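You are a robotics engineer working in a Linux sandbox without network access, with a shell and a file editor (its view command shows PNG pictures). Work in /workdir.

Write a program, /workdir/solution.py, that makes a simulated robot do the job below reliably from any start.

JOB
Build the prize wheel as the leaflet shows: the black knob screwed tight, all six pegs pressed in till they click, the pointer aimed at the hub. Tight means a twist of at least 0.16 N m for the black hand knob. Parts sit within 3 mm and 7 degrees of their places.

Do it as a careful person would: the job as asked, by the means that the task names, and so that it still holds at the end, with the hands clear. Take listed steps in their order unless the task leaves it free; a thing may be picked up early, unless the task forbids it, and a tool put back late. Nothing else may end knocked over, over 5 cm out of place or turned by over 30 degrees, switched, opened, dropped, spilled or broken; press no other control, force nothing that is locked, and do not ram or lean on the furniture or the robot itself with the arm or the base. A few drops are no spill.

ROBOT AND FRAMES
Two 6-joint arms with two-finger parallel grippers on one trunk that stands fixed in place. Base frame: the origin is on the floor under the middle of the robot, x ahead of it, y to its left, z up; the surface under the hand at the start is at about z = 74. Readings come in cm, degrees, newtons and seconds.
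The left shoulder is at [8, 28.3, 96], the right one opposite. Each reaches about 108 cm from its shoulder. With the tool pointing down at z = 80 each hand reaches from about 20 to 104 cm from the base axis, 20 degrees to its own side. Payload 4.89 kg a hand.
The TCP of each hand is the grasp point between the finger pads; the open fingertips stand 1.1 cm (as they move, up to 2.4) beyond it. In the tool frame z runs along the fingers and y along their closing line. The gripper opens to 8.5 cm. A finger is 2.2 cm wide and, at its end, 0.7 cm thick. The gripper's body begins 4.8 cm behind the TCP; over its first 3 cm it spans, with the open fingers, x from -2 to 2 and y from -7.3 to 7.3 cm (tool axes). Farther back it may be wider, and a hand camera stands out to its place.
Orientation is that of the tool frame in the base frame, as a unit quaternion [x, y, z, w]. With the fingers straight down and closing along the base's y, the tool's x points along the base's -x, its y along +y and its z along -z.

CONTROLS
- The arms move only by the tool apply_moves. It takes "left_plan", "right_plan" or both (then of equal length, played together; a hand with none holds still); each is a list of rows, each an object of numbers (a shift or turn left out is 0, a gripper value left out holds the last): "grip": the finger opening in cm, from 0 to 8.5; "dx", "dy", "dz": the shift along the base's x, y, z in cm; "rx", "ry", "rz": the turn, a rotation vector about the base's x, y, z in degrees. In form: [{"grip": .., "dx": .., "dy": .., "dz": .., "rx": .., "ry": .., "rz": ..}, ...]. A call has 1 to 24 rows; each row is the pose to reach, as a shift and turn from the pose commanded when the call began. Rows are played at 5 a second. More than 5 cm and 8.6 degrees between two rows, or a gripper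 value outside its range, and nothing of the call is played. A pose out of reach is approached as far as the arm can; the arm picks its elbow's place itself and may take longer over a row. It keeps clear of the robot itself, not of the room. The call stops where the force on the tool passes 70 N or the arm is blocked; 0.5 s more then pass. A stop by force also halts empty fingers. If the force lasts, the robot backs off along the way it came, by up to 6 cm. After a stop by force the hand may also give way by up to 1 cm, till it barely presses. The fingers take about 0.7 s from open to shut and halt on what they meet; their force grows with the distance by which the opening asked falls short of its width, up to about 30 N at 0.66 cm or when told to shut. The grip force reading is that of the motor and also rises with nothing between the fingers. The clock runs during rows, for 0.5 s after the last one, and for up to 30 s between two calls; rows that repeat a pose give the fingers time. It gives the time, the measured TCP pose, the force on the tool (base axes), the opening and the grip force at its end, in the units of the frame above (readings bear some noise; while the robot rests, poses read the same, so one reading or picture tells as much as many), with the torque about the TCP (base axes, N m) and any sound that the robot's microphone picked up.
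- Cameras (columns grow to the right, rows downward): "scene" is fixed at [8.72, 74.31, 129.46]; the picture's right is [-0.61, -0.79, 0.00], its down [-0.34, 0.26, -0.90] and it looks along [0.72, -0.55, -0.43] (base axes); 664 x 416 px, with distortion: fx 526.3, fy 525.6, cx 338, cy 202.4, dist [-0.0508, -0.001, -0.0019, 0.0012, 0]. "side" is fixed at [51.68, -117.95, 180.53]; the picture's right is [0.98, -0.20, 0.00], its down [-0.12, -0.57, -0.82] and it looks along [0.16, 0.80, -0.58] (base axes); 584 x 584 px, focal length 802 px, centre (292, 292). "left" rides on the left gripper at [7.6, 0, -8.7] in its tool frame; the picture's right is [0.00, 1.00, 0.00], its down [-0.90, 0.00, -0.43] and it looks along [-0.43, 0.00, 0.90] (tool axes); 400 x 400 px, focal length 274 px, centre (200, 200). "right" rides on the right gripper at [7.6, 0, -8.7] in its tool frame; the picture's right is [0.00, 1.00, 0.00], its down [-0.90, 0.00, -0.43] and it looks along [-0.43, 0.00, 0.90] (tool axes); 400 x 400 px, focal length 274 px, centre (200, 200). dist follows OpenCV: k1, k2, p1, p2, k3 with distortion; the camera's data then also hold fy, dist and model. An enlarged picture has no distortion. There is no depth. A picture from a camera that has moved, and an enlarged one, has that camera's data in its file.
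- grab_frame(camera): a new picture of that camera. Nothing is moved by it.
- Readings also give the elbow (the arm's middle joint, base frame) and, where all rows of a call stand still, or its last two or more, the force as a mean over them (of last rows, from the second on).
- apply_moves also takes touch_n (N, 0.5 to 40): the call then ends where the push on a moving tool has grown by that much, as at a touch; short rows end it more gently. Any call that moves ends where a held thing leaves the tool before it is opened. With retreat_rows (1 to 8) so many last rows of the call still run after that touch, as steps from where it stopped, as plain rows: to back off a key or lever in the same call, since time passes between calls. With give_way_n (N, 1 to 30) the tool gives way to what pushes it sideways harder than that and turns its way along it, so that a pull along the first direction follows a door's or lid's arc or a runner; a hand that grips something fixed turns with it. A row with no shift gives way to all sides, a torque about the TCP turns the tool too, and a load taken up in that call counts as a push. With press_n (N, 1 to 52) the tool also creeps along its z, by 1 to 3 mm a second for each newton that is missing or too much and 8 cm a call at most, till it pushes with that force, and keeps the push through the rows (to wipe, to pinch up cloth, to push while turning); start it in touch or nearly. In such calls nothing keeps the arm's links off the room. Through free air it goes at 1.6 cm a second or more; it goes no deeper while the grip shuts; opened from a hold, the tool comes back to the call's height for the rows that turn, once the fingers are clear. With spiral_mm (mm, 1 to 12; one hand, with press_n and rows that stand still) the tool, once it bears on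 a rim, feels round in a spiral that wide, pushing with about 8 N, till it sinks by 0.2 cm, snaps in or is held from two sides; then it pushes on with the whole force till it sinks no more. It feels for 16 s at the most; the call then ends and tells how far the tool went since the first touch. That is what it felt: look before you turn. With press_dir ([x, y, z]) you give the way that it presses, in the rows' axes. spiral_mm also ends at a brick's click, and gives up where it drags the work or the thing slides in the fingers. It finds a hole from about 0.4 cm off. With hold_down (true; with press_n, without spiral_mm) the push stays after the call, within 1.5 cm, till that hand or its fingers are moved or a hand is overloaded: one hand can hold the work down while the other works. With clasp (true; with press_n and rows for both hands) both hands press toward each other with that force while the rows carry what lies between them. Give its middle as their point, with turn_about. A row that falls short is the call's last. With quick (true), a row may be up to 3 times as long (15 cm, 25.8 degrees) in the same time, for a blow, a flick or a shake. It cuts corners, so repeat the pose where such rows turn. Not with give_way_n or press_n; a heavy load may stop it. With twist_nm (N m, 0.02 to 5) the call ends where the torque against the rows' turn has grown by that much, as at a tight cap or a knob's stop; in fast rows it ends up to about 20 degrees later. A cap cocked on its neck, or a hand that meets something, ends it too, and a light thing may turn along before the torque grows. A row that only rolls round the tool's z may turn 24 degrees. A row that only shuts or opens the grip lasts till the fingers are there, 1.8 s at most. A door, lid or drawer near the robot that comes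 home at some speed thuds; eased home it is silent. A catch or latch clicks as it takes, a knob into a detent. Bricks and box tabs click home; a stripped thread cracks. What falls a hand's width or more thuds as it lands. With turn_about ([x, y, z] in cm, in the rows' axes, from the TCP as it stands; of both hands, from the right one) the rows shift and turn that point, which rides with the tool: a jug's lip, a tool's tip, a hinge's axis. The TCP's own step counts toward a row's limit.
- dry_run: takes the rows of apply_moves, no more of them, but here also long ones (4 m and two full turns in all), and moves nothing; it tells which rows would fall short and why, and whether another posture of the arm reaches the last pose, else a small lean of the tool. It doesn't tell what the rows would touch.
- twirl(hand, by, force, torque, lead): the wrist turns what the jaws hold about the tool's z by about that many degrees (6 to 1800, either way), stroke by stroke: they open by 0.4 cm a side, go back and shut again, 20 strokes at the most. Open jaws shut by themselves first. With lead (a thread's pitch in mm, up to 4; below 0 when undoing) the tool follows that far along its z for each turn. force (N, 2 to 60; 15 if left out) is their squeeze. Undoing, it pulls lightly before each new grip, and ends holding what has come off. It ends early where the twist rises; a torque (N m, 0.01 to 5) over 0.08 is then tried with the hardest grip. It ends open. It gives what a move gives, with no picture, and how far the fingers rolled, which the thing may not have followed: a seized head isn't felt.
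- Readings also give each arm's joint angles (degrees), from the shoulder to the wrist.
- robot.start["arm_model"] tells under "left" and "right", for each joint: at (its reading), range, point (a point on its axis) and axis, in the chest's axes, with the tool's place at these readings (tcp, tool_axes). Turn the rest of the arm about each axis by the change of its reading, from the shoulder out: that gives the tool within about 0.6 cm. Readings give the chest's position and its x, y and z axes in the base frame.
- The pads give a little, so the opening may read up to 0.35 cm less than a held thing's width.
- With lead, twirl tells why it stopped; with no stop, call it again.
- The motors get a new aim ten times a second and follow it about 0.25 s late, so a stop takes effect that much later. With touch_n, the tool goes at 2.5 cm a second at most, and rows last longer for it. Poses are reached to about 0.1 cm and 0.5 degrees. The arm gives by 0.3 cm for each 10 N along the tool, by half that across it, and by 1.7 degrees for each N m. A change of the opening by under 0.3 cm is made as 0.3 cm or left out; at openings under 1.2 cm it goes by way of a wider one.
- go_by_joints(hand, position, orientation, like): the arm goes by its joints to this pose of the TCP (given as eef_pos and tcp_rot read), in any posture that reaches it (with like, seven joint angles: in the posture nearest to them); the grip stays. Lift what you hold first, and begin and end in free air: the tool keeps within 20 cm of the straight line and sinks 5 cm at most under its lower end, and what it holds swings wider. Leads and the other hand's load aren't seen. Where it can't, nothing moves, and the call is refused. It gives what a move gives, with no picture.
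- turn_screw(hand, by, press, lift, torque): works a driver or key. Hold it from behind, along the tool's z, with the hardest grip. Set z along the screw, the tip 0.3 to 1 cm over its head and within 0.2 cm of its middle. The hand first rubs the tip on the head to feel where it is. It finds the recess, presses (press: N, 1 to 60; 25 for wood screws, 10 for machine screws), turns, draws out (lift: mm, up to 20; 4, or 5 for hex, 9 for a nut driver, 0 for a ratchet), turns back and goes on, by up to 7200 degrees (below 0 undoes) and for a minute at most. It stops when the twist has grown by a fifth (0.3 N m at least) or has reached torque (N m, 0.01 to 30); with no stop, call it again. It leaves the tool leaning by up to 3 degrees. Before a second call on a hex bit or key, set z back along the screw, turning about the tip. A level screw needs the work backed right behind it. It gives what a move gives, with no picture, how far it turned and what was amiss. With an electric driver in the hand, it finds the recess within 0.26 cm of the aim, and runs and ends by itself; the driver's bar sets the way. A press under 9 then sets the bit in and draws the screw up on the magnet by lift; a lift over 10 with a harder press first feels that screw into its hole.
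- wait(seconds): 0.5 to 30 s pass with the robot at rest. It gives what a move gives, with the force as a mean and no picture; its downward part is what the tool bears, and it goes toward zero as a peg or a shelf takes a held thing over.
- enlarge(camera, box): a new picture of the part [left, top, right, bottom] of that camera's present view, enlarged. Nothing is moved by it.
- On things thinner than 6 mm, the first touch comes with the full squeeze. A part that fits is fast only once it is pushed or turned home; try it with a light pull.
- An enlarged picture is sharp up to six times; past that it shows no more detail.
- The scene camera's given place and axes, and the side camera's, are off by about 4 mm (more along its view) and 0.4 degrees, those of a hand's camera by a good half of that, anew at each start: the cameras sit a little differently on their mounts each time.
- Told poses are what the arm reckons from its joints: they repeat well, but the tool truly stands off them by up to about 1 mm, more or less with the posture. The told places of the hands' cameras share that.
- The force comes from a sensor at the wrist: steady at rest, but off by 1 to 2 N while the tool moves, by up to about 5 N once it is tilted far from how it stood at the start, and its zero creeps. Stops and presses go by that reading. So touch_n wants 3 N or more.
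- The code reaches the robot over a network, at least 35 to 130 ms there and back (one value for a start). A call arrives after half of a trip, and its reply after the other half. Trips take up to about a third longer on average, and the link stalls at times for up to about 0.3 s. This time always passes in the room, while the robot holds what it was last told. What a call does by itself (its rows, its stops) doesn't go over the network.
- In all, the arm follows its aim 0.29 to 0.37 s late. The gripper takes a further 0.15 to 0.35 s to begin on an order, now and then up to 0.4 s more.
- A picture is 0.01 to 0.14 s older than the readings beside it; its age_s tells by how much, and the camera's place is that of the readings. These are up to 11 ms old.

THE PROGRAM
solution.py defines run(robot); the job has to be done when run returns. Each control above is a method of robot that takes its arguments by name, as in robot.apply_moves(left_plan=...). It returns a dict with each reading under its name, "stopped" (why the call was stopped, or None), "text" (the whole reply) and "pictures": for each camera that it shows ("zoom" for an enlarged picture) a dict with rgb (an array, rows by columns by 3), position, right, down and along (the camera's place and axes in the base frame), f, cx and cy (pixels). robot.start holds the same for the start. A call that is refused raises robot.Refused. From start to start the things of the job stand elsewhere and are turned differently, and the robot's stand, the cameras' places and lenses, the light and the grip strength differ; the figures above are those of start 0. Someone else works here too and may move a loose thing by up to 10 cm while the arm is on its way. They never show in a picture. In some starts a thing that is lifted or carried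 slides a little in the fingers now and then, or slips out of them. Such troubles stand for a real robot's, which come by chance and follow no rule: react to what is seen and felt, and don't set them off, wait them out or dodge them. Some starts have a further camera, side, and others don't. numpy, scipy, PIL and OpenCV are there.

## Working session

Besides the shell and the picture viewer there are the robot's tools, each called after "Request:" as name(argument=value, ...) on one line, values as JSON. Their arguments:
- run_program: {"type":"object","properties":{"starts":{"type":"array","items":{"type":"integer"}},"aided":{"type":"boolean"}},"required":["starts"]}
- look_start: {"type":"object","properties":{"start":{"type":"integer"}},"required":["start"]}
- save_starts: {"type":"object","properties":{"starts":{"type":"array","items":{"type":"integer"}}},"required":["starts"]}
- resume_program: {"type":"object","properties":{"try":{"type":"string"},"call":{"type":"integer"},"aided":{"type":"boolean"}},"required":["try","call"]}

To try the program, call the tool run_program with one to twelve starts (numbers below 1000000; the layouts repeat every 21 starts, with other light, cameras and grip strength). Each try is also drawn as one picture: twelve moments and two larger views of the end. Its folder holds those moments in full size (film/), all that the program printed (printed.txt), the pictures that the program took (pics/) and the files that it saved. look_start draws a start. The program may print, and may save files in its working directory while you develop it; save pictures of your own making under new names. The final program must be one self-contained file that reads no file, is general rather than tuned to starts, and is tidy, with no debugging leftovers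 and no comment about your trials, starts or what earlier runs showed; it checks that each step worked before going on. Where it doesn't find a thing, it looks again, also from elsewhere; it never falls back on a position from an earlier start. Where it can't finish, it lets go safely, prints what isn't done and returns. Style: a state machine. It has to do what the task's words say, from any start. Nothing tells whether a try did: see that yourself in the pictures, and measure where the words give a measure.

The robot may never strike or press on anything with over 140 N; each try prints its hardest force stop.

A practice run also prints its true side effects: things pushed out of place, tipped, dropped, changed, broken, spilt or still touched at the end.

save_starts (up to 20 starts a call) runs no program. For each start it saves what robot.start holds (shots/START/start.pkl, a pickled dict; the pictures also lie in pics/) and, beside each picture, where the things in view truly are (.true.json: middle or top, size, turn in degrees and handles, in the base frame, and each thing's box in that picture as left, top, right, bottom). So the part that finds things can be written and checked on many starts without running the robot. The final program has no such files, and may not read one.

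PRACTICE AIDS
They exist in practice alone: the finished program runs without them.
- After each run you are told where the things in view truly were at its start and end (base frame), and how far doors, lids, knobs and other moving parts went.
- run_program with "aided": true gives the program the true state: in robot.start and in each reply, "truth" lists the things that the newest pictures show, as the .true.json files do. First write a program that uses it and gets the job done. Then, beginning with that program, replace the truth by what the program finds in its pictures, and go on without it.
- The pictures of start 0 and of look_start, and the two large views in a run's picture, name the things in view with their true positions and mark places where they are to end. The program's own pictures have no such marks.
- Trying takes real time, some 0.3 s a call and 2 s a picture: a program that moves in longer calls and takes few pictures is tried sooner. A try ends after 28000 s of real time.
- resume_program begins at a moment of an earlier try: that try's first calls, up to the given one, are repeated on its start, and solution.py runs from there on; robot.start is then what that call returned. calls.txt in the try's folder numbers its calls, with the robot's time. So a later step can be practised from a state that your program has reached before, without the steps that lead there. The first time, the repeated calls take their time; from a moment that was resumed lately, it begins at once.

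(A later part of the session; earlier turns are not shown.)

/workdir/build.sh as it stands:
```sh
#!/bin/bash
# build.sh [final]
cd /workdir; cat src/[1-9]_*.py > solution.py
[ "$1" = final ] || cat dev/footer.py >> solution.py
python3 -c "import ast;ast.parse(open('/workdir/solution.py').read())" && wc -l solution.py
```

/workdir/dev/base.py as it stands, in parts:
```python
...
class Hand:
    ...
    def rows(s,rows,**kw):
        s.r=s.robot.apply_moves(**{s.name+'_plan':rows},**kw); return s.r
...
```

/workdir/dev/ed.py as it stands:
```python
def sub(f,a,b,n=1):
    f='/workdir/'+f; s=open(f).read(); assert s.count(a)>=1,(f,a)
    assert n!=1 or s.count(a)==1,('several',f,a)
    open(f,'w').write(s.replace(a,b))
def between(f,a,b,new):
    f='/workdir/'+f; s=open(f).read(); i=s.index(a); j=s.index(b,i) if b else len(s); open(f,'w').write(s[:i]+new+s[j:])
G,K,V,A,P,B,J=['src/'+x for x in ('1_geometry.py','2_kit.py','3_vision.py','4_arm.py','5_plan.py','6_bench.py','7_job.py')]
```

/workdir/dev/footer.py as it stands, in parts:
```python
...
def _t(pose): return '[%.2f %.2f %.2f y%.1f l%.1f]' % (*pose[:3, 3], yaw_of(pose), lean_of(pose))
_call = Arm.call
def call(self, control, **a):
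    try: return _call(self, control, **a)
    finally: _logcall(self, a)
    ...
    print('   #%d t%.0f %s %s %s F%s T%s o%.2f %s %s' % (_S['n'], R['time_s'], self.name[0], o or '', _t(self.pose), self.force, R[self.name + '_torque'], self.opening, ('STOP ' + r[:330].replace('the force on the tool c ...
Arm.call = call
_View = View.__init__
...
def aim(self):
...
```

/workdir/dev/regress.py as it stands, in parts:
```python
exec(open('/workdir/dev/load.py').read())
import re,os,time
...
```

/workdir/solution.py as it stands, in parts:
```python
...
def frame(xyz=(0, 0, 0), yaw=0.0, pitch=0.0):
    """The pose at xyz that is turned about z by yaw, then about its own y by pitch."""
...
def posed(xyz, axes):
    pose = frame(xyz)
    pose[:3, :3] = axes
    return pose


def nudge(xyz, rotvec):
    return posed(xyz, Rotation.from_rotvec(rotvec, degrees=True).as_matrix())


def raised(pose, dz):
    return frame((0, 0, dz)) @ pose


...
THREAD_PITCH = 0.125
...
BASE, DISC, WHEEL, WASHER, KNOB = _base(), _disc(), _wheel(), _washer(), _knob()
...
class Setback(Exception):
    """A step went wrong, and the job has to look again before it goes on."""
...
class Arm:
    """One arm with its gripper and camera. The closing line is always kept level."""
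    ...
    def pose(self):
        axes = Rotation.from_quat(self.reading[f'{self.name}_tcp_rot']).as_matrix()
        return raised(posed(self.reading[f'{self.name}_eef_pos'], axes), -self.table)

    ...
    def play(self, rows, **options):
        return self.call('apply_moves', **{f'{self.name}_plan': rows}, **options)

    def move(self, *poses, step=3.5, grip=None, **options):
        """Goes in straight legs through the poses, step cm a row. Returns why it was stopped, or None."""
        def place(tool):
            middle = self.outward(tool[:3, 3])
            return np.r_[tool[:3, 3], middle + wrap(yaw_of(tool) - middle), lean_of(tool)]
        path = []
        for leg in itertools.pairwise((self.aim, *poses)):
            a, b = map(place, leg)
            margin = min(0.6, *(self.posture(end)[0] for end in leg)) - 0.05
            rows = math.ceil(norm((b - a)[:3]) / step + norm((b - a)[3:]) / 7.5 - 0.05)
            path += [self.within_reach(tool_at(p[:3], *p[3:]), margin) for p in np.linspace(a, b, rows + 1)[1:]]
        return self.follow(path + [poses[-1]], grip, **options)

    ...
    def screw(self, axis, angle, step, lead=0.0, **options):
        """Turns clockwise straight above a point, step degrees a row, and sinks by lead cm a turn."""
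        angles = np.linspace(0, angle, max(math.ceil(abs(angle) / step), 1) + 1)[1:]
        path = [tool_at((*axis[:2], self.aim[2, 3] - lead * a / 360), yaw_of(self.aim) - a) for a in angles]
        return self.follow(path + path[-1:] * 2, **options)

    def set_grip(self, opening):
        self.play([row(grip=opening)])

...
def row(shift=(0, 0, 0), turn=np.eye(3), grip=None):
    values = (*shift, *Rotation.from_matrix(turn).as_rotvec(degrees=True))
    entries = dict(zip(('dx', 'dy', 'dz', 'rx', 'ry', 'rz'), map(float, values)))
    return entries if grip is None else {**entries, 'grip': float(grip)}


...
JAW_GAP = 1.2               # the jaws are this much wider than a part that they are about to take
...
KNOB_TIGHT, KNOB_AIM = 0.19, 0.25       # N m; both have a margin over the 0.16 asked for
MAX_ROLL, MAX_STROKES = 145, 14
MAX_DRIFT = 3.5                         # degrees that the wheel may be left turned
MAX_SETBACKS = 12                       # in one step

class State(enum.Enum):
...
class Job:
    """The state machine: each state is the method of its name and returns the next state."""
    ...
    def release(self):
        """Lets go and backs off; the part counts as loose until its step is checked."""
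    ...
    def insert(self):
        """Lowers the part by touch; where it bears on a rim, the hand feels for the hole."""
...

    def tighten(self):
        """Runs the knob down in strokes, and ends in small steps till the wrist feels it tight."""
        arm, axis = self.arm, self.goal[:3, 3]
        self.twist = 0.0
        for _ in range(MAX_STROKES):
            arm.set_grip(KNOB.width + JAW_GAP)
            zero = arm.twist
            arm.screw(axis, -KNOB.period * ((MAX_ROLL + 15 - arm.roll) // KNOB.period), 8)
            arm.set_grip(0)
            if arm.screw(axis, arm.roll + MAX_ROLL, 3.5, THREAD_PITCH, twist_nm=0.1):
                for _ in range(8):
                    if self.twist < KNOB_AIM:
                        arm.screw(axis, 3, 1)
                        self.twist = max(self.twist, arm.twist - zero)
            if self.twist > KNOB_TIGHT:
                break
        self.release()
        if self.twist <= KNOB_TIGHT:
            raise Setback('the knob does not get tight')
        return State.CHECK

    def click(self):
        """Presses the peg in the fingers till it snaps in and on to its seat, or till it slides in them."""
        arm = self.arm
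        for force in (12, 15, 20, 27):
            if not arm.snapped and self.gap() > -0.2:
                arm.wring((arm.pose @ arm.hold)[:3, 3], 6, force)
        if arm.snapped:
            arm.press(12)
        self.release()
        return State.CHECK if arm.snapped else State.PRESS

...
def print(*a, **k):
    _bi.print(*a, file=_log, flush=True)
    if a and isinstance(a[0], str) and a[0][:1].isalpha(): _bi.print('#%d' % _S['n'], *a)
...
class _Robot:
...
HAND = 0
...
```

```bash
cd /workdir; cut -c1-200 runs/065_start132/log.txt
```

```text
== tighten   cpu 1
   #1 t281 l  [80.22 9.20 10.18 y-159.3 l-0.3] F[-0.2  0.3  0.8] T[-0.08, -0.03, 0.0] o4.69  
   #2 t286 l  [80.23 9.18 10.19 y-1.3 l0.1] F[-0.1  0.3  0.4] T[-0.05, -0.01, -0.01] o4.69  
   #3 t291 l  [80.22 9.20 10.19 y140.8 l-0.1] F[-0.3  0.1  0.5] T[-0.03, -0.03, 0.0] o4.69  
   #4 t293 l  [80.24 9.21 10.20 y140.8 l-0.1] F[-0.1 -0.1  0.9] T[-0.02, -0.02, -0.01] o3.53  
   #5 t300 l {'twist_nm': 0.1} [80.27 9.21 10.18 y71.1 l-0.1] F[-0.1  0.5  1.1] T[-0.09, -0.01, 0.03] o3.53  
   #6 t304 l {'twist_nm': 0.1} [80.27 9.19 10.16 y1.4 l0.0] F[ 0.6 -0.6  0.6] T[0.01, 0.06, 0.03] o3.53  
   #7 t309 l {'twist_nm': 0.1} [80.24 9.18 10.13 y-68.4 l-0.0] F[-0.4  0.1  0.2] T[-0.02, -0.02, 0.03] o3.53  
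   #8 t314 l {'twist_nm': 0.1} [80.20 9.21 10.10 y-138.4 l-0.0] F[-0.2  0.2  0.7] T[-0.03, 0.01, 0.04] o3.53  
   #9 t316 l {'twist_nm': 0.1} [80.20 9.22 10.09 y-159.4 l0.0] F[-0.3  0.1  1.1] T[-0.01, -0.03, 0.04] o3.53  
   #10 t318 l  [80.20 9.22 10.09 y-159.4 l0.0] F[-0.1  0.1  1. ] T[-0.02, -0.01, 0.01] o4.69  
   #11 t323 l  [80.20 9.21 10.11 y-1.6 l0.1] F[-0.1  0.3  1.3] T[-0.06, 0.01, 0.0] o4.69  
   #12 t328 l  [80.21 9.22 10.08 y140.7 l-0.0] F[0.1 0.6 0.8] T[-0.09, 0.03, -0.01] o4.69  
   #13 t329 l  [80.22 9.23 10.10 y140.7 l-0.0] F[0.6 1.2 0.7] T[-0.1, 0.04, -0.01] o3.53  
   #14 t336 l {'twist_nm': 0.1} [80.23 9.23 10.07 y71.0 l-0.0] F[-0.1  0.3  0.6] T[-0.08, -0.02, 0.03] o3.53  
   #15 t340 l {'twist_nm': 0.1} [80.23 9.21 10.05 y1.3 l0.0] F[ 0.  -0.1  1.1] T[-0.01, 0.01, 0.04] o3.53  
   #16 t345 l {'twist_nm': 0.1} [80.23 9.21 10.03 y-68.5 l-0.0] F[-0.5  0.1  1.1] T[-0.04, -0.04, 0.04] o3.53  
   #17 t350 l {'twist_nm': 0.1} [80.22 9.21 10.01 y-138.1 l-0.0] F[-0.3  0.4  0.9] T[-0.07, -0.02, 0.04] o3.53  
   #18 t352 l {'twist_nm': 0.1} [80.22 9.22 10.00 y-159.3 l0.0] F[0.1 0.1 1.3] T[-0.03, 0.03, 0.02] o3.53  
   #19 t354 l  [80.22 9.22 10.00 y-159.3 l0.0] F[0.2 0.1 1.4] T[-0.03, 0.05, -0.01] o4.69  
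   #20 t358 l  [80.22 9.22 10.02 y-1.4 l0.1] F[0.  0.2 1.3] T[-0.03, 0.02, -0.01] o4.69  
   #21 t363 l  [80.22 9.22 10.01 y140.7 l0.1] F[-0.4  0.7  1.3] T[-0.11, -0.04, -0.01] o4.69  
   #22 t365 l  [80.23 9.23 10.03 y140.7 l0.1] F[-0.5  0.6  1.1] T[-0.09, -0.07, -0.02] o3.53  
   #23 t372 l {'twist_nm': 0.1} [80.24 9.22 10.00 y71.0 l0.1] F[-0.1  0.1  0.6] T[-0.01, 0.01, 0.04] o3.53  
   #24 t377 l {'twist_nm': 0.1} [80.24 9.21 9.98 y1.1 l0.1] F[-0.3  0.   0.7] T[-0.02, -0.02, 0.04] o3.53  
   #25 t382 l {'twist_nm': 0.1} [80.22 9.19 9.93 y-68.4 l0.1] F[0.2 0.6 1. ] T[-0.09, 0.07, 0.04] o3.53  
   #26 t386 l {'twist_nm': 0.1} [80.21 9.20 9.90 y-138.3 l0.1] F[-0.5  1.4  0.8] T[-0.2, -0.04, 0.04] o3.53  
   #27 t389 l {'twist_nm': 0.1} [80.21 9.20 9.89 y-159.3 l0.2] F[-0.5 -0.2  1. ] T[0.01, -0.05, 0.04] o3.53  
   #28 t390 l  [80.21 9.20 9.90 y-159.3 l0.2] F[-0.5 -0.3  0.9] T[0.02, -0.05, 0.0] o4.69  
   #29 t395 l  [80.21 9.23 9.88 y-1.3 l-0.0] F[-0.4  0.6  0.7] T[-0.08, -0.04, 0.0] o4.69  
   #30 t400 l  [80.22 9.24 9.87 y140.8 l-0.0] F[0.3 0.7 1.1] T[-0.11, 0.05, 0.01] o4.69  
   #31 t401 l  [80.22 9.24 9.89 y140.7 l-0.0] F[0.2 0.7 1.5] T[-0.07, 0.01, 0.01] o3.53  
   #32 t406 l {'twist_nm': 0.1} [80.23 9.24 9.86 y71.0 l0.0] F[-0.1  0.7  0.2] T[-0.08, -0.01, 0.04] o3.53  
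   #33 t411 l {'twist_nm': 0.1} [80.23 9.23 9.84 y1.1 l0.0] F[-0.1  0.5  0.6] T[-0.09, -0.01, 0.04] o3.53  
   #34 t416 l {'twist_nm': 0.1} [80.22 9.22 9.83 y-68.4 l0.0] F[0.7 0.6 0.1] T[0.01, -0.03, 0.02] o3.53  
   #35 t420 l {'twist_nm': 0.1} [80.21 9.23 9.81 y-138.5 l-0.1] F[-0.8  1.6  0.3] T[-0.36, -0.1, 0.03] o3.53  
   #36 t423 l {'twist_nm': 0.1} [80.21 9.24 9.80 y-159.3 l-0.0] F[-0.9  1.2  0.3] T[-0.35, -0.09, 0.02] o3.53  
   #37 t424 l  [80.22 9.22 9.79 y-159.3 l0.1] F[0.5 0.2 0.4] T[-0.04, 0.08, 0.01] o4.69  
   #38 t429 l  [80.21 9.23 9.83 y-1.3 l0.1] F[-0.2  0.  -0.1] T[-0.03, -0.02, 0.01] o4.69  
   #39 t434 l  [80.21 9.22 9.82 y140.8 l0.1] F[0.1 0.4 0.8] T[-0.08, 0.01, -0.01] o4.69  
   #40 t436 l  [80.22 9.23 9.84 y140.8 l0.1] F[0.5 0.7 1.3] T[-0.07, 0.02, 0.0] o3.53  
   #41 t442 l {'twist_nm': 0.1} [80.22 9.23 9.81 y71.0 l0.2] F[-0.1  0.8  0.5] T[-0.12, 0.01, 0.05] o3.53  
   #42 t446 l {'twist_nm': 0.1} [80.23 9.23 9.79 y1.1 l0.1] F[-0.1  0.7  0.5] T[-0.11, 0.01, 0.04] o3.53  
   #43 t451 l {'twist_nm': 0.1} [80.24 9.21 9.75 y-68.2 l0.1] F[0.1 0.8 1. ] T[-0.13, 0.05, 0.05] o3.53  
   #44 t456 l {'twist_nm': 0.1} [80.23 9.21 9.73 y-138.4 l0.1] F[-0.2  0.5  0.7] T[-0.07, 0.0, 0.04] o3.53  
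   #45 t458 l {'twist_nm': 0.1} [80.23 9.21 9.72 y-159.3 l0.1] F[0.2 0.7 0.6] T[-0.12, 0.04, 0.03] o3.53  
   #46 t460 l  [80.23 9.21 9.72 y-159.3 l0.1] F[0.3 0.6 0.9] T[-0.1, 0.06, 0.0] o4.69  
   #47 t464 l  [80.22 9.21 9.71 y-1.5 l0.0] F[0.5 0.7 0.6] T[-0.11, 0.07, 0.01] o4.69  
   #48 t469 l  [80.22 9.21 9.71 y140.4 l-0.1] F[-0.1  1.   0.6] T[-0.15, -0.01, 0.0] o4.69  
   #49 t471 l  [80.22 9.22 9.73 y140.4 l-0.1] F[0.2 1.1 0.9] T[-0.13, 0.01, 0.0] o3.53  
   #50 t477 l {'twist_nm': 0.1} [80.24 9.22 9.71 y70.9 l-0.1] F[0.  0.1 1. ] T[-0.03, 0.01, 0.03] o3.53  
   #51 t482 l {'twist_nm': 0.1} [80.22 9.22 9.67 y0.9 l0.0] F[0.4 0.6 1. ] T[-0.09, 0.05, 0.03] o3.53  
   #52 t487 l {'twist_nm': 0.1} [80.21 9.21 9.65 y-68.9 l-0.1] F[0.2 0.  0.6] T[-0.02, 0.05, 0.06] o3.53  
   #53 t491 l {'twist_nm': 0.1} [80.20 9.22 9.62 y-138.3 l-0.1] F[-0.3  0.3  0.1] T[-0.03, -0.01, 0.04] o3.53  
   #54 t494 l {'twist_nm': 0.1} [80.20 9.22 9.62 y-159.3 l-0.1] F[-0.3  0.1  0.8] T[-0.01, -0.03, 0.04] o3.53  
   #55 t495 l  [80.20 9.22 9.62 y-159.3 l-0.1] F[-0.3  0.   0.8] T[0.0, -0.02, 0.0] o4.69  
   #56 t500 l  [80.19 9.22 9.61 y-1.5 l-0.1] F[-0.3  0.6  1. ] T[-0.09, -0.03, -0.01] o4.69  
   #57 t505 l  [80.20 9.22 9.63 y140.6 l-0.2] F[-0.2  0.5  0.5] T[-0.09, -0.03, 0.0] o4.69  
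   #58 t507 l  [80.20 9.22 9.64 y140.6 l-0.2] F[0.  0.9 1.2] T[-0.1, -0.05, 0.0] o3.53  
   #59 t512 l {'twist_nm': 0.1} [80.21 9.23 9.62 y70.8 l-0.1] F[-0.2  0.4  0.7] T[-0.06, 0.0, 0.03] o3.53  
   #60 t517 l {'twist_nm': 0.1} [80.22 9.23 9.59 y0.9 l-0.1] F[0.  0.3 0.4] T[-0.05, 0.01, 0.06] o3.53  
   #61 t521 l {'twist_nm': 0.1} [80.22 9.22 9.57 y-54.6 l-0.2] F[0.1 0.5 1.4] T[-0.06, 0.0, -0.17] o3.53 STOP stopped in row 17 (left hand): the torque grew by the amount asked; the commanded pose is 
   #62 t523 l  [80.22 9.22 9.57 y-56.9 l-0.1] F[ 0.2 -0.1  0.6] T[0.0, 0.05, 0.22] o3.53  
   #63 t524 l  [80.22 9.21 9.57 y-59.9 l-0.1] F[ 0.  -0.1  0.8] T[0.0, 0.03, 0.25] o3.53  
   #64 t526 l  [80.22 9.21 9.57 y-60.5 l-0.1] F[-0.1 -0.2  0.7] T[0.03, 0.0, 0.01] o4.16  
   #65 t527 l  [80.25 9.21 12.49 y-60.5 l-0.1] F[0.4 0.6 0.6] T[-0.09, 0.07, -0.01] o4.16  
twist 0.25
```

```bash
cd /workdir; cat > dev/knobtest.py <<'E'

def run(robot):
    robot = _Robot(robot)
    job = Job(robot); arm = job.arm = job.arms[HAND]
    arm.set_grip(4.62); arm.play([row()] * 3)
    job.goal = frame(arm.pose[:3, 3] - (0, 0, 3)); arm.load, arm.width, arm.hold = KNOB, 3.53, inv(arm.pose) @ job.goal
    try: job.tighten()
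    except Exception: print('CRASH', _tb.format_exc())
    print('twist', job.twist)
E
./build.sh; (echo "HAND = 0"; cat dev/knobtest.py) >> solution.py
```

```text
1973 solution.py
```

Request:
resume_program(try="049_start132", call=173)

```text
start 132: the program ran to its end; ended at 540 s after 51 calls; force stops 0; side effects: none; picture: runs/066_start132/film.png
truly, at the start (base frame, cm): walnut wheel base middle [80.9, 7.5, 77.6], turned -70.0 degrees; white bearing disc middle [63.1, 7.8, 74.4], turned -5.0 degrees; rainbow wheel middle [75.9, 35.2, 75.4], turned -99.0 degrees; thick brass washer middle [83.7, -26.6, 76.3], turned 88.0 degrees; square pointer post middle [83.5, -16.3, 77.3], turned -90.0 degrees; red pointer middle [83.1, -21.5, 76.6], turned 0.0 degrees; white wheel peg middle [66.2, -18.4, 76.2], turned -90.0 degrees; white wheel peg middle [70.8, -18.4, 76.2], turned -90.0 degrees; white wheel peg middle [66.2, -23.0, 76.2], turned -90.0 degrees; white wheel peg middle [70.8, -23.0, 76.2], turned -90.0 degrees; white wheel peg middle [66.2, -27.6, 76.2], turned -90.0 degrees; white wheel peg middle [70.8, -27.6, 76.2], turned -90.0 degrees; black hand knob middle [64.6, -11.5, 75.3], turned 131.0 degrees
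truly, at the end (base frame, cm): walnut wheel base middle [80.6, 7.3, 77.6], turned -79.0 degrees; rainbow wheel middle [80.3, 9.2, 78.2], turned -79.0 degrees; thick brass washer middle [80.2, 9.1, 79.8], turned 174.0 degrees; square pointer post middle [83.5, -16.3, 77.3], turned -90.0 degrees; red pointer middle [83.1, -21.5, 76.6], turned 0.0 degrees; white wheel peg middle [66.2, -18.4, 76.2], turned -90.0 degrees; white wheel peg middle [70.8, -18.4, 76.2], turned -90.0 degrees; white wheel peg middle [66.2, -23.0, 76.2], turned -90.0 degrees; white wheel peg middle [70.8, -23.0, 76.2], turned -90.0 degrees; white wheel peg middle [66.2, -27.6, 76.2], turned -90.0 degrees; white wheel peg middle [70.8, -27.6, 76.2], turned -90.0 degrees; black hand knob middle [80.2, 9.1, 81.5], turned 108.0 degrees; leaflet middle [111.2, 8.0, 87.3], turned -87.0 degrees
#51 twist 0.28
```

```bash
cd /workdir; cut -c1-200 runs/066_start132/log.txt
```

```text
   #1 t358 l  [80.22 9.09 9.97 y-159.6 l-0.4] F[0.  0.4 1.2] T[-0.09, 0.02, -0.01] o4.69  
   #2 t360 l  [80.22 9.09 9.97 y-159.6 l-0.4] F[-0.2  0.6  1. ] T[-0.11, -0.02, -0.01] o4.69  
== tighten   cpu 1
   #3 t361 l  [80.22 9.09 9.97 y-159.6 l-0.4] F[0.1 0.5 1.3] T[-0.1, 0.02, -0.01] o4.69  
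   #4 t365 l  [80.15 9.29 9.95 y-1.8 l0.2] F[-0.5  0.4  0.8] T[-0.05, -0.06, 0.0] o4.69  
   #5 t370 l  [80.15 9.15 9.93 y140.4 l0.2] F[0.3 0.  0.6] T[-0.02, 0.06, -0.01] o4.69  
   #6 t372 l  [80.10 9.10 9.96 y140.4 l0.1] F[-2.7 -1.9  0.8] T[-0.12, 0.14, 0.0] o3.53  
   #7 t377 l {'twist_nm': 0.1} [80.14 9.11 9.93 y71.0 l0.0] F[-2.9 -1.9  1.3] T[-0.08, -0.01, 0.04] o3.53  
   #8 t382 l {'twist_nm': 0.1} [80.17 9.12 9.90 y0.9 l0.2] F[-1.7 -2.1  0.9] T[0.14, 0.13, 0.03] o3.53  
   #9 t387 l {'twist_nm': 0.1} [80.18 9.13 9.90 y-68.7 l0.2] F[-1.8  0.6  1.2] T[0.06, -0.35, 0.03] o3.53  
   #10 t391 l {'twist_nm': 0.1} [80.21 9.21 9.90 y-138.5 l0.1] F[-2.4  2.1  1.9] T[-0.3, -0.21, 0.03] o3.53  
   #11 t394 l {'twist_nm': 0.1} [80.26 9.19 9.90 y-159.4 l-0.2] F[-1.1  4.2  1.2] T[-0.42, -0.18, 0.05] o3.53  
   #12 t396 l  [80.30 9.15 9.83 y-159.5 l-0.1] F[-0.7  0.3  1. ] T[-0.06, -0.07, 0.0] o4.69  
   #13 t400 l  [80.20 9.08 9.86 y-1.5 l0.1] F[-0.1  0.6  0.6] T[-0.1, 0.01, 0.0] o4.69  
   #14 t405 l  [80.20 9.06 9.86 y140.6 l-0.0] F[-0.6  0.5  0.8] T[-0.08, -0.07, -0.01] o4.69  
   #15 t407 l  [80.26 9.17 9.91 y140.7 l0.0] F[1.7 2.7 1. ] T[0.01, -0.03, 0.01] o3.53  
   #16 t412 l {'twist_nm': 0.1} [80.21 9.16 9.89 y71.0 l0.2] F[-0.5  4.3  2.2] T[-0.1, 0.01, 0.03] o3.53  
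   #17 t417 l {'twist_nm': 0.1} [80.21 9.19 9.84 y1.4 l0.1] F[-0.3  3.7  2.4] T[-0.01, 0.08, 0.03] o3.53  
   #18 t422 l {'twist_nm': 0.1} [80.27 9.18 9.84 y-68.7 l0.0] F[1.5 5.3 3. ] T[-0.08, 0.02, 0.03] o3.53  
   #19 t426 l {'twist_nm': 0.1} [80.32 9.14 9.81 y-138.3 l-0.2] F[1.4 4.9 2.4] T[-0.06, 0.04, 0.03] o3.53  
   #20 t430 l {'twist_nm': 0.1} [80.22 9.02 9.81 y-159.4 l0.1] F[2.7 1.1 1.9] T[0.37, 0.05, 0.01] o3.53  
   #21 t431 l  [80.18 8.99 9.78 y-159.5 l0.2] F[-0.4  0.4  0.2] T[-0.07, -0.06, 0.01] o4.69  
   #22 t436 l  [80.15 8.95 9.79 y-1.6 l0.3] F[0.3 0.5 0.5] T[-0.09, 0.08, 0.0] o4.69  
   #23 t441 l  [80.19 9.06 9.72 y140.4 l0.3] F[0.5 0.5 0.7] T[-0.08, 0.09, 0.01] o4.69  
   #24 t443 l  [80.15 9.02 9.74 y140.3 l0.3] F[-1.4 -1.5  1.4] T[-0.11, 0.09, 0.0] o3.53  
   #25 t447 l {'twist_nm': 0.1} [80.20 9.02 9.72 y71.0 l0.4] F[0.1 0.3 0.3] T[-0.07, -0.02, 0.04] o3.53  
   #26 t452 l {'twist_nm': 0.1} [80.18 9.01 9.70 y1.1 l0.1] F[-2.5 -1.7  1.7] T[0.0, -0.02, 0.04] o3.53  
   #27 t457 l {'twist_nm': 0.1} [80.14 9.02 9.67 y-68.7 l0.2] F[-2.7 -1.9  0.2] T[0.03, -0.03, 0.04] o3.53  
   #28 t462 l {'twist_nm': 0.1} [80.14 9.12 9.65 y-138.5 l0.3] F[-2.5 -1.7  1.4] T[-0.04, 0.06, 0.05] o3.53  
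   #29 t464 l {'twist_nm': 0.1} [80.18 9.13 9.64 y-159.3 l0.0] F[-2.7  2.2  1.3] T[-0.21, 0.1, 0.05] o3.53  
   #30 t465 l  [80.20 9.13 9.66 y-159.3 l0.0] F[-0.2  0.3  1.1] T[-0.06, -0.01, 0.01] o4.69  
   #31 t470 l  [80.19 9.12 9.68 y-1.4 l0.1] F[-0.1  0.8  1.2] T[-0.13, -0.02, 0.0] o4.69  
   #32 t475 l  [80.18 9.11 9.65 y140.7 l0.1] F[0.2 0.1 0.9] T[-0.03, 0.05, -0.01] o4.69  
   #33 t477 l  [80.21 9.15 9.68 y140.7 l0.1] F[1.6 2.2 1.3] T[-0.01, 0.01, 0.01] o3.53  
   #34 t482 l {'twist_nm': 0.1} [80.23 9.17 9.65 y70.9 l0.1] F[2.8 2.7 0.9] T[-0.08, 0.01, 0.04] o3.53  
   #35 t487 l {'twist_nm': 0.1} [80.23 9.07 9.61 y1.3 l-0.1] F[-0.4  1.3  0.8] T[-0.46, 0.07, 0.05] o3.53  
   #36 t491 l {'twist_nm': 0.1} [80.24 9.04 9.59 y-68.5 l-0.1] F[0.7 0.  0.7] T[-0.17, 0.27, 0.01] o3.53  
   #37 t499 l {'twist_nm': 0.1} [80.17 9.11 9.61 y-138.3 l0.2] F[ 1.3 -0.6  1.6] T[0.35, 0.39, 0.02] o3.53  
   #38 t502 l {'twist_nm': 0.1} [80.18 9.11 9.60 y-159.6 l0.1] F[-2.4 -1.1  0.9] T[0.37, 0.12, 0.05] o3.53  
   #39 t503 l  [80.25 9.06 9.58 y-159.6 l0.1] F[-0.3  0.5  0.2] T[-0.08, -0.03, 0.0] o4.69  
   #40 t508 l  [80.24 9.04 9.58 y-1.4 l-0.0] F[-0.4  0.5  0.8] T[-0.07, -0.05, 0.0] o4.69  
   #41 t513 l  [80.23 9.10 9.55 y140.4 l0.2] F[-0.1  0.1  1.1] T[-0.02, -0.01, 0.0] o4.69  
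   #42 t514 l  [80.22 9.09 9.57 y140.4 l0.2] F[-1.  -0.5  1.7] T[0.0, -0.08, 0.0] o3.53  
   #43 t521 l {'twist_nm': 0.1} [80.22 9.08 9.55 y70.9 l0.1] F[0.  0.4 1.2] T[-0.07, 0.02, 0.04] o3.53  
   #44 t526 l {'twist_nm': 0.1} [80.21 9.06 9.53 y1.3 l0.1] F[0.6 0.3 0.9] T[-0.06, 0.08, 0.05] o3.53  
   #45 t530 l {'twist_nm': 0.1} [80.20 9.07 9.51 y-62.5 l0.1] F[0.  0.4 0.8] T[-0.03, 0.02, -0.16] o3.53 STOP stopped in row 20 (left hand): the torque grew by the amount asked; the commanded pose is 
   #46 t532 l  [80.20 9.07 9.51 y-64.5 l0.1] F[-0.4 -0.2  1.5] T[0.03, -0.07, 0.19] o3.53  
   #47 t534 l  [80.20 9.07 9.51 y-67.7 l0.2] F[-1.6 -0.4  0.4] T[0.19, -0.25, 0.19] o3.53  
   #48 t536 l  [80.23 9.16 9.49 y-70.5 l0.1] F[0.1 1.9 1.3] T[0.03, -0.42, 0.23] o3.53  
   #49 t537 l  [80.23 9.15 9.49 y-73.3 l-0.1] F[1.  2.7 1.2] T[-0.04, -0.41, 0.28] o3.53  
   #50 t539 l  [80.21 9.06 9.51 y-74.0 l-0.2] F[0.1 0.6 1.3] T[-0.09, 0.0, 0.01] o4.16  
   #51 t540 l  [80.24 9.08 12.40 y-74.0 l-0.2] F[0.6 0.5 0.1] T[-0.08, 0.08, 0.0] o4.16  
twist 0.28
```

```bash
cd /workdir; grep -n "\.call(\|\.play(\|\.screw(\|set_grip" src/*.py | cut -c1-150; cat > /tmp/e1.py <<'E'
import sys; sys.path.insert(0,'/workdir/dev')
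from ed import *
between(A, "    def call(self, control", "    def move(self", '''    def play(self, rows, free=True, **options):
        """Plays rows. Returns why they were stopped, or None. Only a move through free air shows the arm's true aim."""
        self.reading = self.robot.apply_moves(**{f'{self.name}_plan': rows}, **options)
        self.snapped |= 'snap' in str(self.reading.get('heard'))
        stopped = self.reading['stopped'] or ('out of reach' if 'out of reach' in self.reading['text'] else None)
        pose = self.pose
        if stopped or 'press_n' in options:
            self.aim = pose
        elif free:
            # The motors leave a small error standing. Only what goes beyond it tells that the aim has changed.
            shift = np.clip(self.aim[:3, 3] - pose[:3, 3], -0.06, 0.06)
            turn = np.clip(Rotation.from_matrix(self.aim[:3, :3] @ pose[:3, :3].T).as_rotvec(degrees=True), -0.3, 0.3)
            self.aim = posed(pose[:3, 3] + shift, nudge(shift, turn)[:3, :3] @ pose[:3, :3])
        if self.load and self.opening < self.width - 0.4:
            kind, self.load = self.load, None
            raise Setback(f'the {kind.name} slipped out of the fingers')
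        return stopped

''')
sub(A, "self.play([row(grip=opening)])", "self.play([row(grip=opening)], free=False)")
sub(J, "3.5, THREAD_PITCH, twist_nm=0.1):", "3.5, THREAD_PITCH, twist_nm=0.1, free=False):")
sub(J, "arm.screw(axis, 3, 1)", "arm.screw(axis, 3, 1, free=False)")
sub('dev/footer.py', '''_call = Arm.call
def call(self, control, **a):
    try: return _call(self, control, **a)''', '''_call = Arm.play
def call(self, rows, **a):
    try: return _call(self, rows, **a)''')
sub('dev/footer.py', "Arm.call = call", "Arm.play = call")
E
python3 /tmp/e1.py; ./build.sh; (echo "HAND = 0"; cat dev/knobtest.py) >> solution.py
```

```text
src/4_arm.py:144:        return self.call('apply_moves', **{f'{self.name}_plan': rows}, **options)
src/4_arm.py:165:            if stopped := self.play(rows, **options):
src/4_arm.py:183:        return self.play([row()] * rows, press_n=force, press_dir=DOWN, **options)
src/4_arm.py:192:        self.play([row((0, 0, PRESS_GIVE * max(self.force[2], 0)))])
src/4_arm.py:200:    def set_grip(self, opening):
src/4_arm.py:201:        self.play([row(grip=opening)])
src/7_job.py:101:        arm.set_grip(arm.width + LET_GO)
src/7_job.py:123:        arm.set_grip(0)
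src/7_job.py:125:        arm.set_grip(grasp.width + JAW_GAP)
src/7_job.py:351:        arm.set_grip(0)
src/7_job.py:354:            arm.set_grip(grasp.width + JAW_GAP)
src/7_job.py:428:            arm.screw(axis, arm.roll + MAX_ROLL, 6, press_n=3, press_dir=DOWN, twist_nm=0.1)
src/7_job.py:434:            arm.screw(axis, arm.roll - MAX_ROLL, 8)
src/7_job.py:442:            arm.set_grip(KNOB.width + JAW_GAP)
src/7_job.py:444:            arm.screw(axis, -KNOB.period * ((MAX_ROLL + 15 - arm.roll) // KNOB.period), 8)
src/7_job.py:445:            arm.set_grip(0)
src/7_job.py:446:            if arm.screw(axis, arm.roll + MAX_ROLL, 3.5, THREAD_PITCH, twist_nm=0.1):
src/7_job.py:449:                        arm.screw(axis, 3, 1)
1972 solution.py
```

Request:
resume_program(try="049_start132", call=173)

```text
start 132: the program ran to its end; ended at 543 s after 52 calls; force stops 0; side effects: none; picture: runs/067_start132/film.png
truly, at the start (base frame, cm): walnut wheel base middle [80.9, 7.5, 77.6], turned -70.0 degrees; white bearing disc middle [63.1, 7.8, 74.4], turned -5.0 degrees; rainbow wheel middle [75.9, 35.2, 75.4], turned -99.0 degrees; thick brass washer middle [83.7, -26.6, 76.3], turned 88.0 degrees; square pointer post middle [83.5, -16.3, 77.3], turned -90.0 degrees; red pointer middle [83.1, -21.5, 76.6], turned 0.0 degrees; white wheel peg middle [66.2, -18.4, 76.2], turned -90.0 degrees; white wheel peg middle [70.8, -18.4, 76.2], turned -90.0 degrees; white wheel peg middle [66.2, -23.0, 76.2], turned -90.0 degrees; white wheel peg middle [70.8, -23.0, 76.2], turned -90.0 degrees; white wheel peg middle [66.2, -27.6, 76.2], turned -90.0 degrees; white wheel peg middle [70.8, -27.6, 76.2], turned -90.0 degrees; black hand knob middle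 [64.6, -11.5, 75.3], turned 131.0 degrees
truly, at the end (base frame, cm): walnut wheel base middle [80.6, 7.3, 77.6], turned -77.0 degrees; rainbow wheel middle [80.2, 9.1, 78.2], turned -77.0 degrees; thick brass washer middle [80.2, 9.1, 79.8], turned 176.0 degrees; square pointer post middle [83.5, -16.3, 77.3], turned -90.0 degrees; red pointer middle [83.1, -21.5, 76.6], turned 0.0 degrees; white wheel peg middle [66.2, -18.4, 76.2], turned -90.0 degrees; white wheel peg middle [70.8, -18.4, 76.2], turned -90.0 degrees; white wheel peg middle [66.2, -23.0, 76.2], turned -90.0 degrees; white wheel peg middle [70.8, -23.0, 76.2], turned -90.0 degrees; white wheel peg middle [66.2, -27.6, 76.2], turned -90.0 degrees; white wheel peg middle [70.8, -27.6, 76.2], turned -90.0 degrees; black hand knob middle [80.2, 9.1, 81.5], turned 107.0 degrees; leaflet middle [111.2, 8.0, 87.3], turned -87.0 degrees
#52 twist 0.3
```

```bash
cd /workdir; cut -c1-200 runs/067_start132/log.txt
```

```text
   #1 t358 l {'free': False} [80.22 9.09 9.97 y-159.6 l-0.4] F[0.  0.4 1.2] T[-0.09, 0.02, -0.01] o4.69  
   #2 t360 l  [80.22 9.09 9.97 y-159.6 l-0.4] F[-0.2  0.6  1. ] T[-0.11, -0.02, -0.01] o4.69  
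== tighten   cpu 1
   #3 t361 l {'free': False} [80.22 9.09 9.97 y-159.6 l-0.4] F[0.1 0.7 1.1] T[-0.13, 0.02, -0.01] o4.69  
   #4 t365 l  [80.16 9.30 9.94 y-1.7 l0.1] F[-0.3  0.6  1. ] T[-0.07, -0.04, 0.0] o4.69  
   #5 t370 l  [80.14 9.14 9.92 y140.6 l0.2] F[0.1 0.  0.4] T[-0.01, 0.04, -0.01] o4.69  
   #6 t372 l {'free': False} [80.11 9.10 9.94 y140.5 l0.2] F[-2.5 -1.9  1. ] T[-0.06, 0.06, 0.0] o3.53  
   #7 t380 l {'twist_nm': 0.1, 'free': False} [80.13 9.10 9.91 y70.9 l-0.1] F[ 1.6 -1.   1. ] T[0.17, 0.27, 0.02] o3.53  
   #8 t384 l {'twist_nm': 0.1, 'free': False} [80.11 9.09 9.90 y1.1 l-0.1] F[-0.2 -0.4  1.3] T[0.36, -0.08, -0.03] o3.53  
   #9 t389 l {'twist_nm': 0.1, 'free': False} [80.12 9.11 9.92 y-68.8 l-0.0] F[-3.2 -0.5  1.5] T[0.07, -0.23, 0.0] o3.53  
   #10 t394 l {'twist_nm': 0.1, 'free': False} [80.19 9.22 9.87 y-138.3 l0.1] F[-0.8  3.1  1.1] T[-0.33, -0.21, 0.03] o3.53  
   #11 t397 l {'twist_nm': 0.1, 'free': False} [80.17 9.24 9.84 y-159.5 l-0.2] F[-0.4  3.3  0.4] T[-0.5, -0.1, 0.03] o3.53  
   #12 t398 l {'free': False} [80.18 9.15 9.85 y-159.5 l0.1] F[-0.2  0.5  0.7] T[-0.09, -0.01, -0.01] o4.69  
   #13 t403 l  [80.18 9.16 9.89 y-1.4 l0.2] F[-0.3  0.5  1.2] T[-0.07, -0.03, -0.01] o4.69  
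   #14 t408 l  [80.18 9.17 9.84 y140.6 l-0.0] F[0.  0.7 0.6] T[-0.1, 0.02, 0.0] o4.69  
   #15 t410 l {'free': False} [80.20 9.22 9.87 y140.6 l-0.0] F[2.3 2.5 0.8] T[-0.13, -0.03, -0.01] o3.53  
   #16 t417 l {'twist_nm': 0.1, 'free': False} [80.22 9.21 9.84 y71.0 l0.2] F[2.7 1.6 0.7] T[0.0, 0.03, 0.03] o3.53  
   #17 t422 l {'twist_nm': 0.1, 'free': False} [80.22 9.18 9.82 y1.1 l0.3] F[3.3 1.9 0.7] T[-0.06, 0.05, 0.04] o3.53  
   #18 t427 l {'twist_nm': 0.1, 'free': False} [80.19 9.14 9.80 y-68.4 l0.1] F[2.3 2.  0.8] T[-0.04, -0.08, 0.04] o3.53  
   #19 t432 l {'twist_nm': 0.1, 'free': False} [80.17 9.15 9.77 y-138.3 l0.2] F[-0.5  0.7  0.7] T[-0.1, -0.05, 0.04] o3.53  
   #20 t434 l {'twist_nm': 0.1, 'free': False} [80.17 9.16 9.76 y-159.3 l0.2] F[-2.7  3.2  1.4] T[-0.14, 0.0, 0.03] o3.53  
   #21 t435 l {'free': False} [80.17 9.16 9.76 y-159.3 l0.2] F[-0.2  0.8  0.8] T[-0.13, -0.03, -0.01] o4.69  
   #22 t440 l  [80.19 9.08 9.77 y-1.6 l-0.0] F[0.4 0.6 0.5] T[-0.1, 0.08, 0.0] o4.69  
   #23 t445 l  [80.20 9.09 9.75 y140.6 l0.1] F[0.3 0.1 0.7] T[-0.03, 0.06, 0.01] o4.69  
   #24 t446 l {'free': False} [80.23 9.13 9.78 y140.6 l0.1] F[1.6 1.8 1.9] T[0.03, 0.02, 0.0] o3.53  
   #25 t452 l {'twist_nm': 0.1, 'free': False} [80.18 9.11 9.76 y70.9 l0.1] F[-0.1  0.5  0.4] T[-0.07, 0.03, 0.05] o3.53  
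   #26 t457 l {'twist_nm': 0.1, 'free': False} [80.13 9.17 9.74 y1.0 l0.1] F[-3.1  2.5  1.1] T[0.01, -0.04, 0.04] o3.53  
   #27 t462 l {'twist_nm': 0.1, 'free': False} [80.16 9.21 9.72 y-68.7 l-0.1] F[-0.7  4.4  0.8] T[-0.15, 0.01, 0.03] o3.53  
   #28 t467 l {'twist_nm': 0.1, 'free': False} [80.23 9.20 9.70 y-138.3 l-0.1] F[2.4 0.9 0.6] T[0.07, 0.08, 0.04] o3.53  
   #29 t469 l {'twist_nm': 0.1, 'free': False} [80.23 9.19 9.70 y-159.4 l-0.2] F[2.  2.3 0.5] T[-0.14, -0.01, 0.02] o3.53  
   #30 t470 l {'free': False} [80.14 9.10 9.68 y-159.4 l-0.2] F[-0.1  0.6  0.5] T[-0.1, 0.02, 0.0] o4.69  
   #31 t475 l  [80.14 9.09 9.66 y-1.7 l-0.1] F[0.5 0.7 0.6] T[-0.11, 0.09, 0.0] o4.69  
   #32 t480 l  [80.14 9.09 9.65 y140.6 l0.1] F[0.5 0.2 0.3] T[-0.03, 0.08, 0.01] o4.69  
   #33 t482 l {'free': False} [80.18 9.15 9.67 y140.6 l0.1] F[-2.2  3.1  1.5] T[-0.02, 0.01, 0.0] o3.53  
   #34 t487 l {'twist_nm': 0.1, 'free': False} [80.21 9.14 9.65 y71.0 l-0.1] F[ 1.8 -0.2  0.9] T[0.1, 0.23, 0.03] o3.53  
   #35 t492 l {'twist_nm': 0.1, 'free': False} [80.20 9.12 9.62 y1.0 l0.0] F[ 1.2 -0.9  0.5] T[0.23, 0.16, 0.02] o3.53  
   #36 t496 l {'twist_nm': 0.1, 'free': False} [80.18 9.13 9.60 y-68.7 l-0.0] F[-2.2  0.2  0.4] T[0.16, -0.34, 0.0] o3.53  
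   #37 t502 l {'twist_nm': 0.1, 'free': False} [80.19 9.13 9.56 y-138.5 l-0.1] F[-1.5  1.9  0.3] T[-0.35, -0.15, 0.03] o3.53  
   #38 t504 l {'twist_nm': 0.1, 'free': False} [80.21 9.14 9.56 y-159.3 l0.1] F[-1.5  1.8  0.9] T[-0.37, -0.14, 0.02] o3.53  
   #39 t505 l {'free': False} [80.20 9.09 9.55 y-159.4 l0.0] F[ 0.1 -0.2  0.8] T[0.02, 0.03, 0.01] o4.69  
   #40 t510 l  [80.20 9.08 9.55 y-1.5 l-0.0] F[-0.6 -0.1  1. ] T[-0.01, -0.09, 0.01] o4.69  
   #41 t515 l  [80.20 9.08 9.57 y140.6 l0.1] F[0.  0.4 0.5] T[-0.05, 0.0, 0.02] o4.69  
   #42 t517 l {'free': False} [80.23 9.12 9.59 y140.6 l0.1] F[1.9 2.3 1.1] T[-0.02, 0.03, 0.03] o3.53  
   #43 t522 l {'twist_nm': 0.1, 'free': False} [80.23 9.11 9.57 y70.9 l0.1] F[-0.5 -0.2  0.8] T[0.02, -0.07, 0.05] o3.53  
   #44 t526 l {'twist_nm': 0.1, 'free': False} [80.22 9.11 9.55 y1.3 l0.1] F[0.1 0.6 0.7] T[-0.07, 0.03, 0.04] o3.53  
   #45 t531 l {'twist_nm': 0.1, 'free': False} [80.22 9.12 9.52 y-59.5 l0.1] F[0.4 0.7 0.8] T[-0.09, 0.04, -0.14] o3.53 STOP stopped in row 19 (left hand): the torque grew by the amount asked; the com
   #46 t533 l {'free': False} [80.22 9.12 9.52 y-61.8 l0.1] F[0.1 0.  0.7] T[-0.03, 0.03, 0.19] o3.53  
   #47 t534 l {'free': False} [80.22 9.12 9.52 y-65.1 l0.1] F[-0.3 -0.2  1. ] T[0.02, -0.02, 0.22] o3.53  
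   #48 t536 l {'free': False} [80.22 9.13 9.52 y-67.6 l0.1] F[-0.3  0.6  0.9] T[-0.09, -0.03, 0.24] o3.53  
   #49 t538 l {'free': False} [80.22 9.13 9.52 y-70.6 l0.1] F[0.2 0.8 0.3] T[-0.12, 0.03, 0.24] o3.53  
   #50 t540 l {'free': False} [80.22 9.13 9.52 y-73.6 l0.1] F[-0.1  0.5  1.1] T[-0.1, 0.0, 0.31] o3.53  
   #51 t541 l {'free': False} [80.22 9.13 9.52 y-74.1 l0.1] F[0.  0.4 1.1] T[-0.07, 0.02, 0.01] o4.16  
   #52 t543 l  [80.17 9.15 12.42 y-74.1 l0.1] F[0.2 0.7 0.3] T[-0.12, 0.04, 0.01] o4.16  
twist 0.3
```

```bash
cd /workdir; cat > /tmp/e2.py <<'E'
import sys; sys.path.insert(0,'/workdir/dev')
from ed import *
between(J, "    def tighten(self):", "    def click(self):", '''    def tighten(self):
        """Runs the knob down in strokes, bearing on it so that the base stays put, till the wrist feels it tight."""
        arm, axis = self.arm, self.goal[:3, 3]
        self.twist = 0.0
        for _ in range(MAX_STROKES):
            arm.set_grip(KNOB.width + JAW_GAP)
            zero = arm.twist
            arm.screw(axis, -KNOB.period * ((MAX_ROLL + 15 - arm.roll) // KNOB.period), 8)
            arm.set_grip(0)
            arm.move(raised(arm.aim, -BEAR_DOWN), free=False)
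            if arm.screw(axis, arm.roll + MAX_ROLL, 3.5, THREAD_PITCH, twist_nm=0.1, free=False):
                for _ in range(8):
                    if self.twist < KNOB_AIM:
                        arm.screw(axis, 3, 1, free=False)
                        self.twist = max(self.twist, arm.twist - zero)
            arm.move(raised(arm.aim, BEAR_DOWN), free=False)
            if self.twist > KNOB_TIGHT:
                break
        self.release()
        if self.twist <= KNOB_TIGHT:
            raise Setback('the knob does not get tight')
        return State.CHECK

''')
sub(J, "MAX_ROLL, MAX_STROKES = 145, 14\n", "MAX_ROLL, MAX_STROKES = 145, 14\nBEAR_DOWN = 0.4                         # cm that the hand aims below the knob, for a push of about 10 N\n")
E
python3 /tmp/e2.py; ./build.sh; (echo "HAND = 0"; cat dev/knobtest.py) >> solution.py
```

```text
1975 solution.py
```

Request:
resume_program(try="049_start132", call=173)

```text
start 132: the program ran to its end; ended at 555 s after 62 calls; force stops 0; side effects: none; picture: runs/068_start132/film.png
truly, at the start (base frame, cm): walnut wheel base middle [80.9, 7.5, 77.6], turned -70.0 degrees; white bearing disc middle [63.1, 7.8, 74.4], turned -5.0 degrees; rainbow wheel middle [75.9, 35.2, 75.4], turned -99.0 degrees; thick brass washer middle [83.7, -26.6, 76.3], turned 88.0 degrees; square pointer post middle [83.5, -16.3, 77.3], turned -90.0 degrees; red pointer middle [83.1, -21.5, 76.6], turned 0.0 degrees; white wheel peg middle [66.2, -18.4, 76.2], turned -90.0 degrees; white wheel peg middle [70.8, -18.4, 76.2], turned -90.0 degrees; white wheel peg middle [66.2, -23.0, 76.2], turned -90.0 degrees; white wheel peg middle [70.8, -23.0, 76.2], turned -90.0 degrees; white wheel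 peg middle [66.2, -27.6, 76.2], turned -90.0 degrees; white wheel peg middle [70.8, -27.6, 76.2], turned -90.0 degrees; black hand knob middle [64.6, -11.5, 75.3], turned 131.0 degrees
truly, at the end (base frame, cm): walnut wheel base middle [80.6, 7.3, 77.6], turned -76.0 degrees; rainbow wheel middle [80.2, 9.1, 78.2], turned -77.0 degrees; thick brass washer middle [80.2, 9.1, 79.8], turned 177.0 degrees; square pointer post middle [83.5, -16.3, 77.3], turned -90.0 degrees; red pointer middle [83.1, -21.5, 76.6], turned 0.0 degrees; white wheel peg middle [66.2, -18.4, 76.2], turned -90.0 degrees; white wheel peg middle [70.8, -18.4, 76.2], turned -90.0 degrees; white wheel peg middle [66.2, -23.0, 76.2], turned -90.0 degrees; white wheel peg middle [70.8, -23.0, 76.2], turned -90.0 degrees; white wheel peg middle [66.2, -27.6, 76.2], turned -90.0 degrees; white wheel peg middle [70.8, -27.6, 76.2], turned -90.0 degrees; black hand knob middle [80.2, 9.1, 81.5], turned 108.0 degrees; leaflet middle [111.2, 8.0, 87.3], turned -87.0 degrees
#62 twist 0.27999999999999997
```

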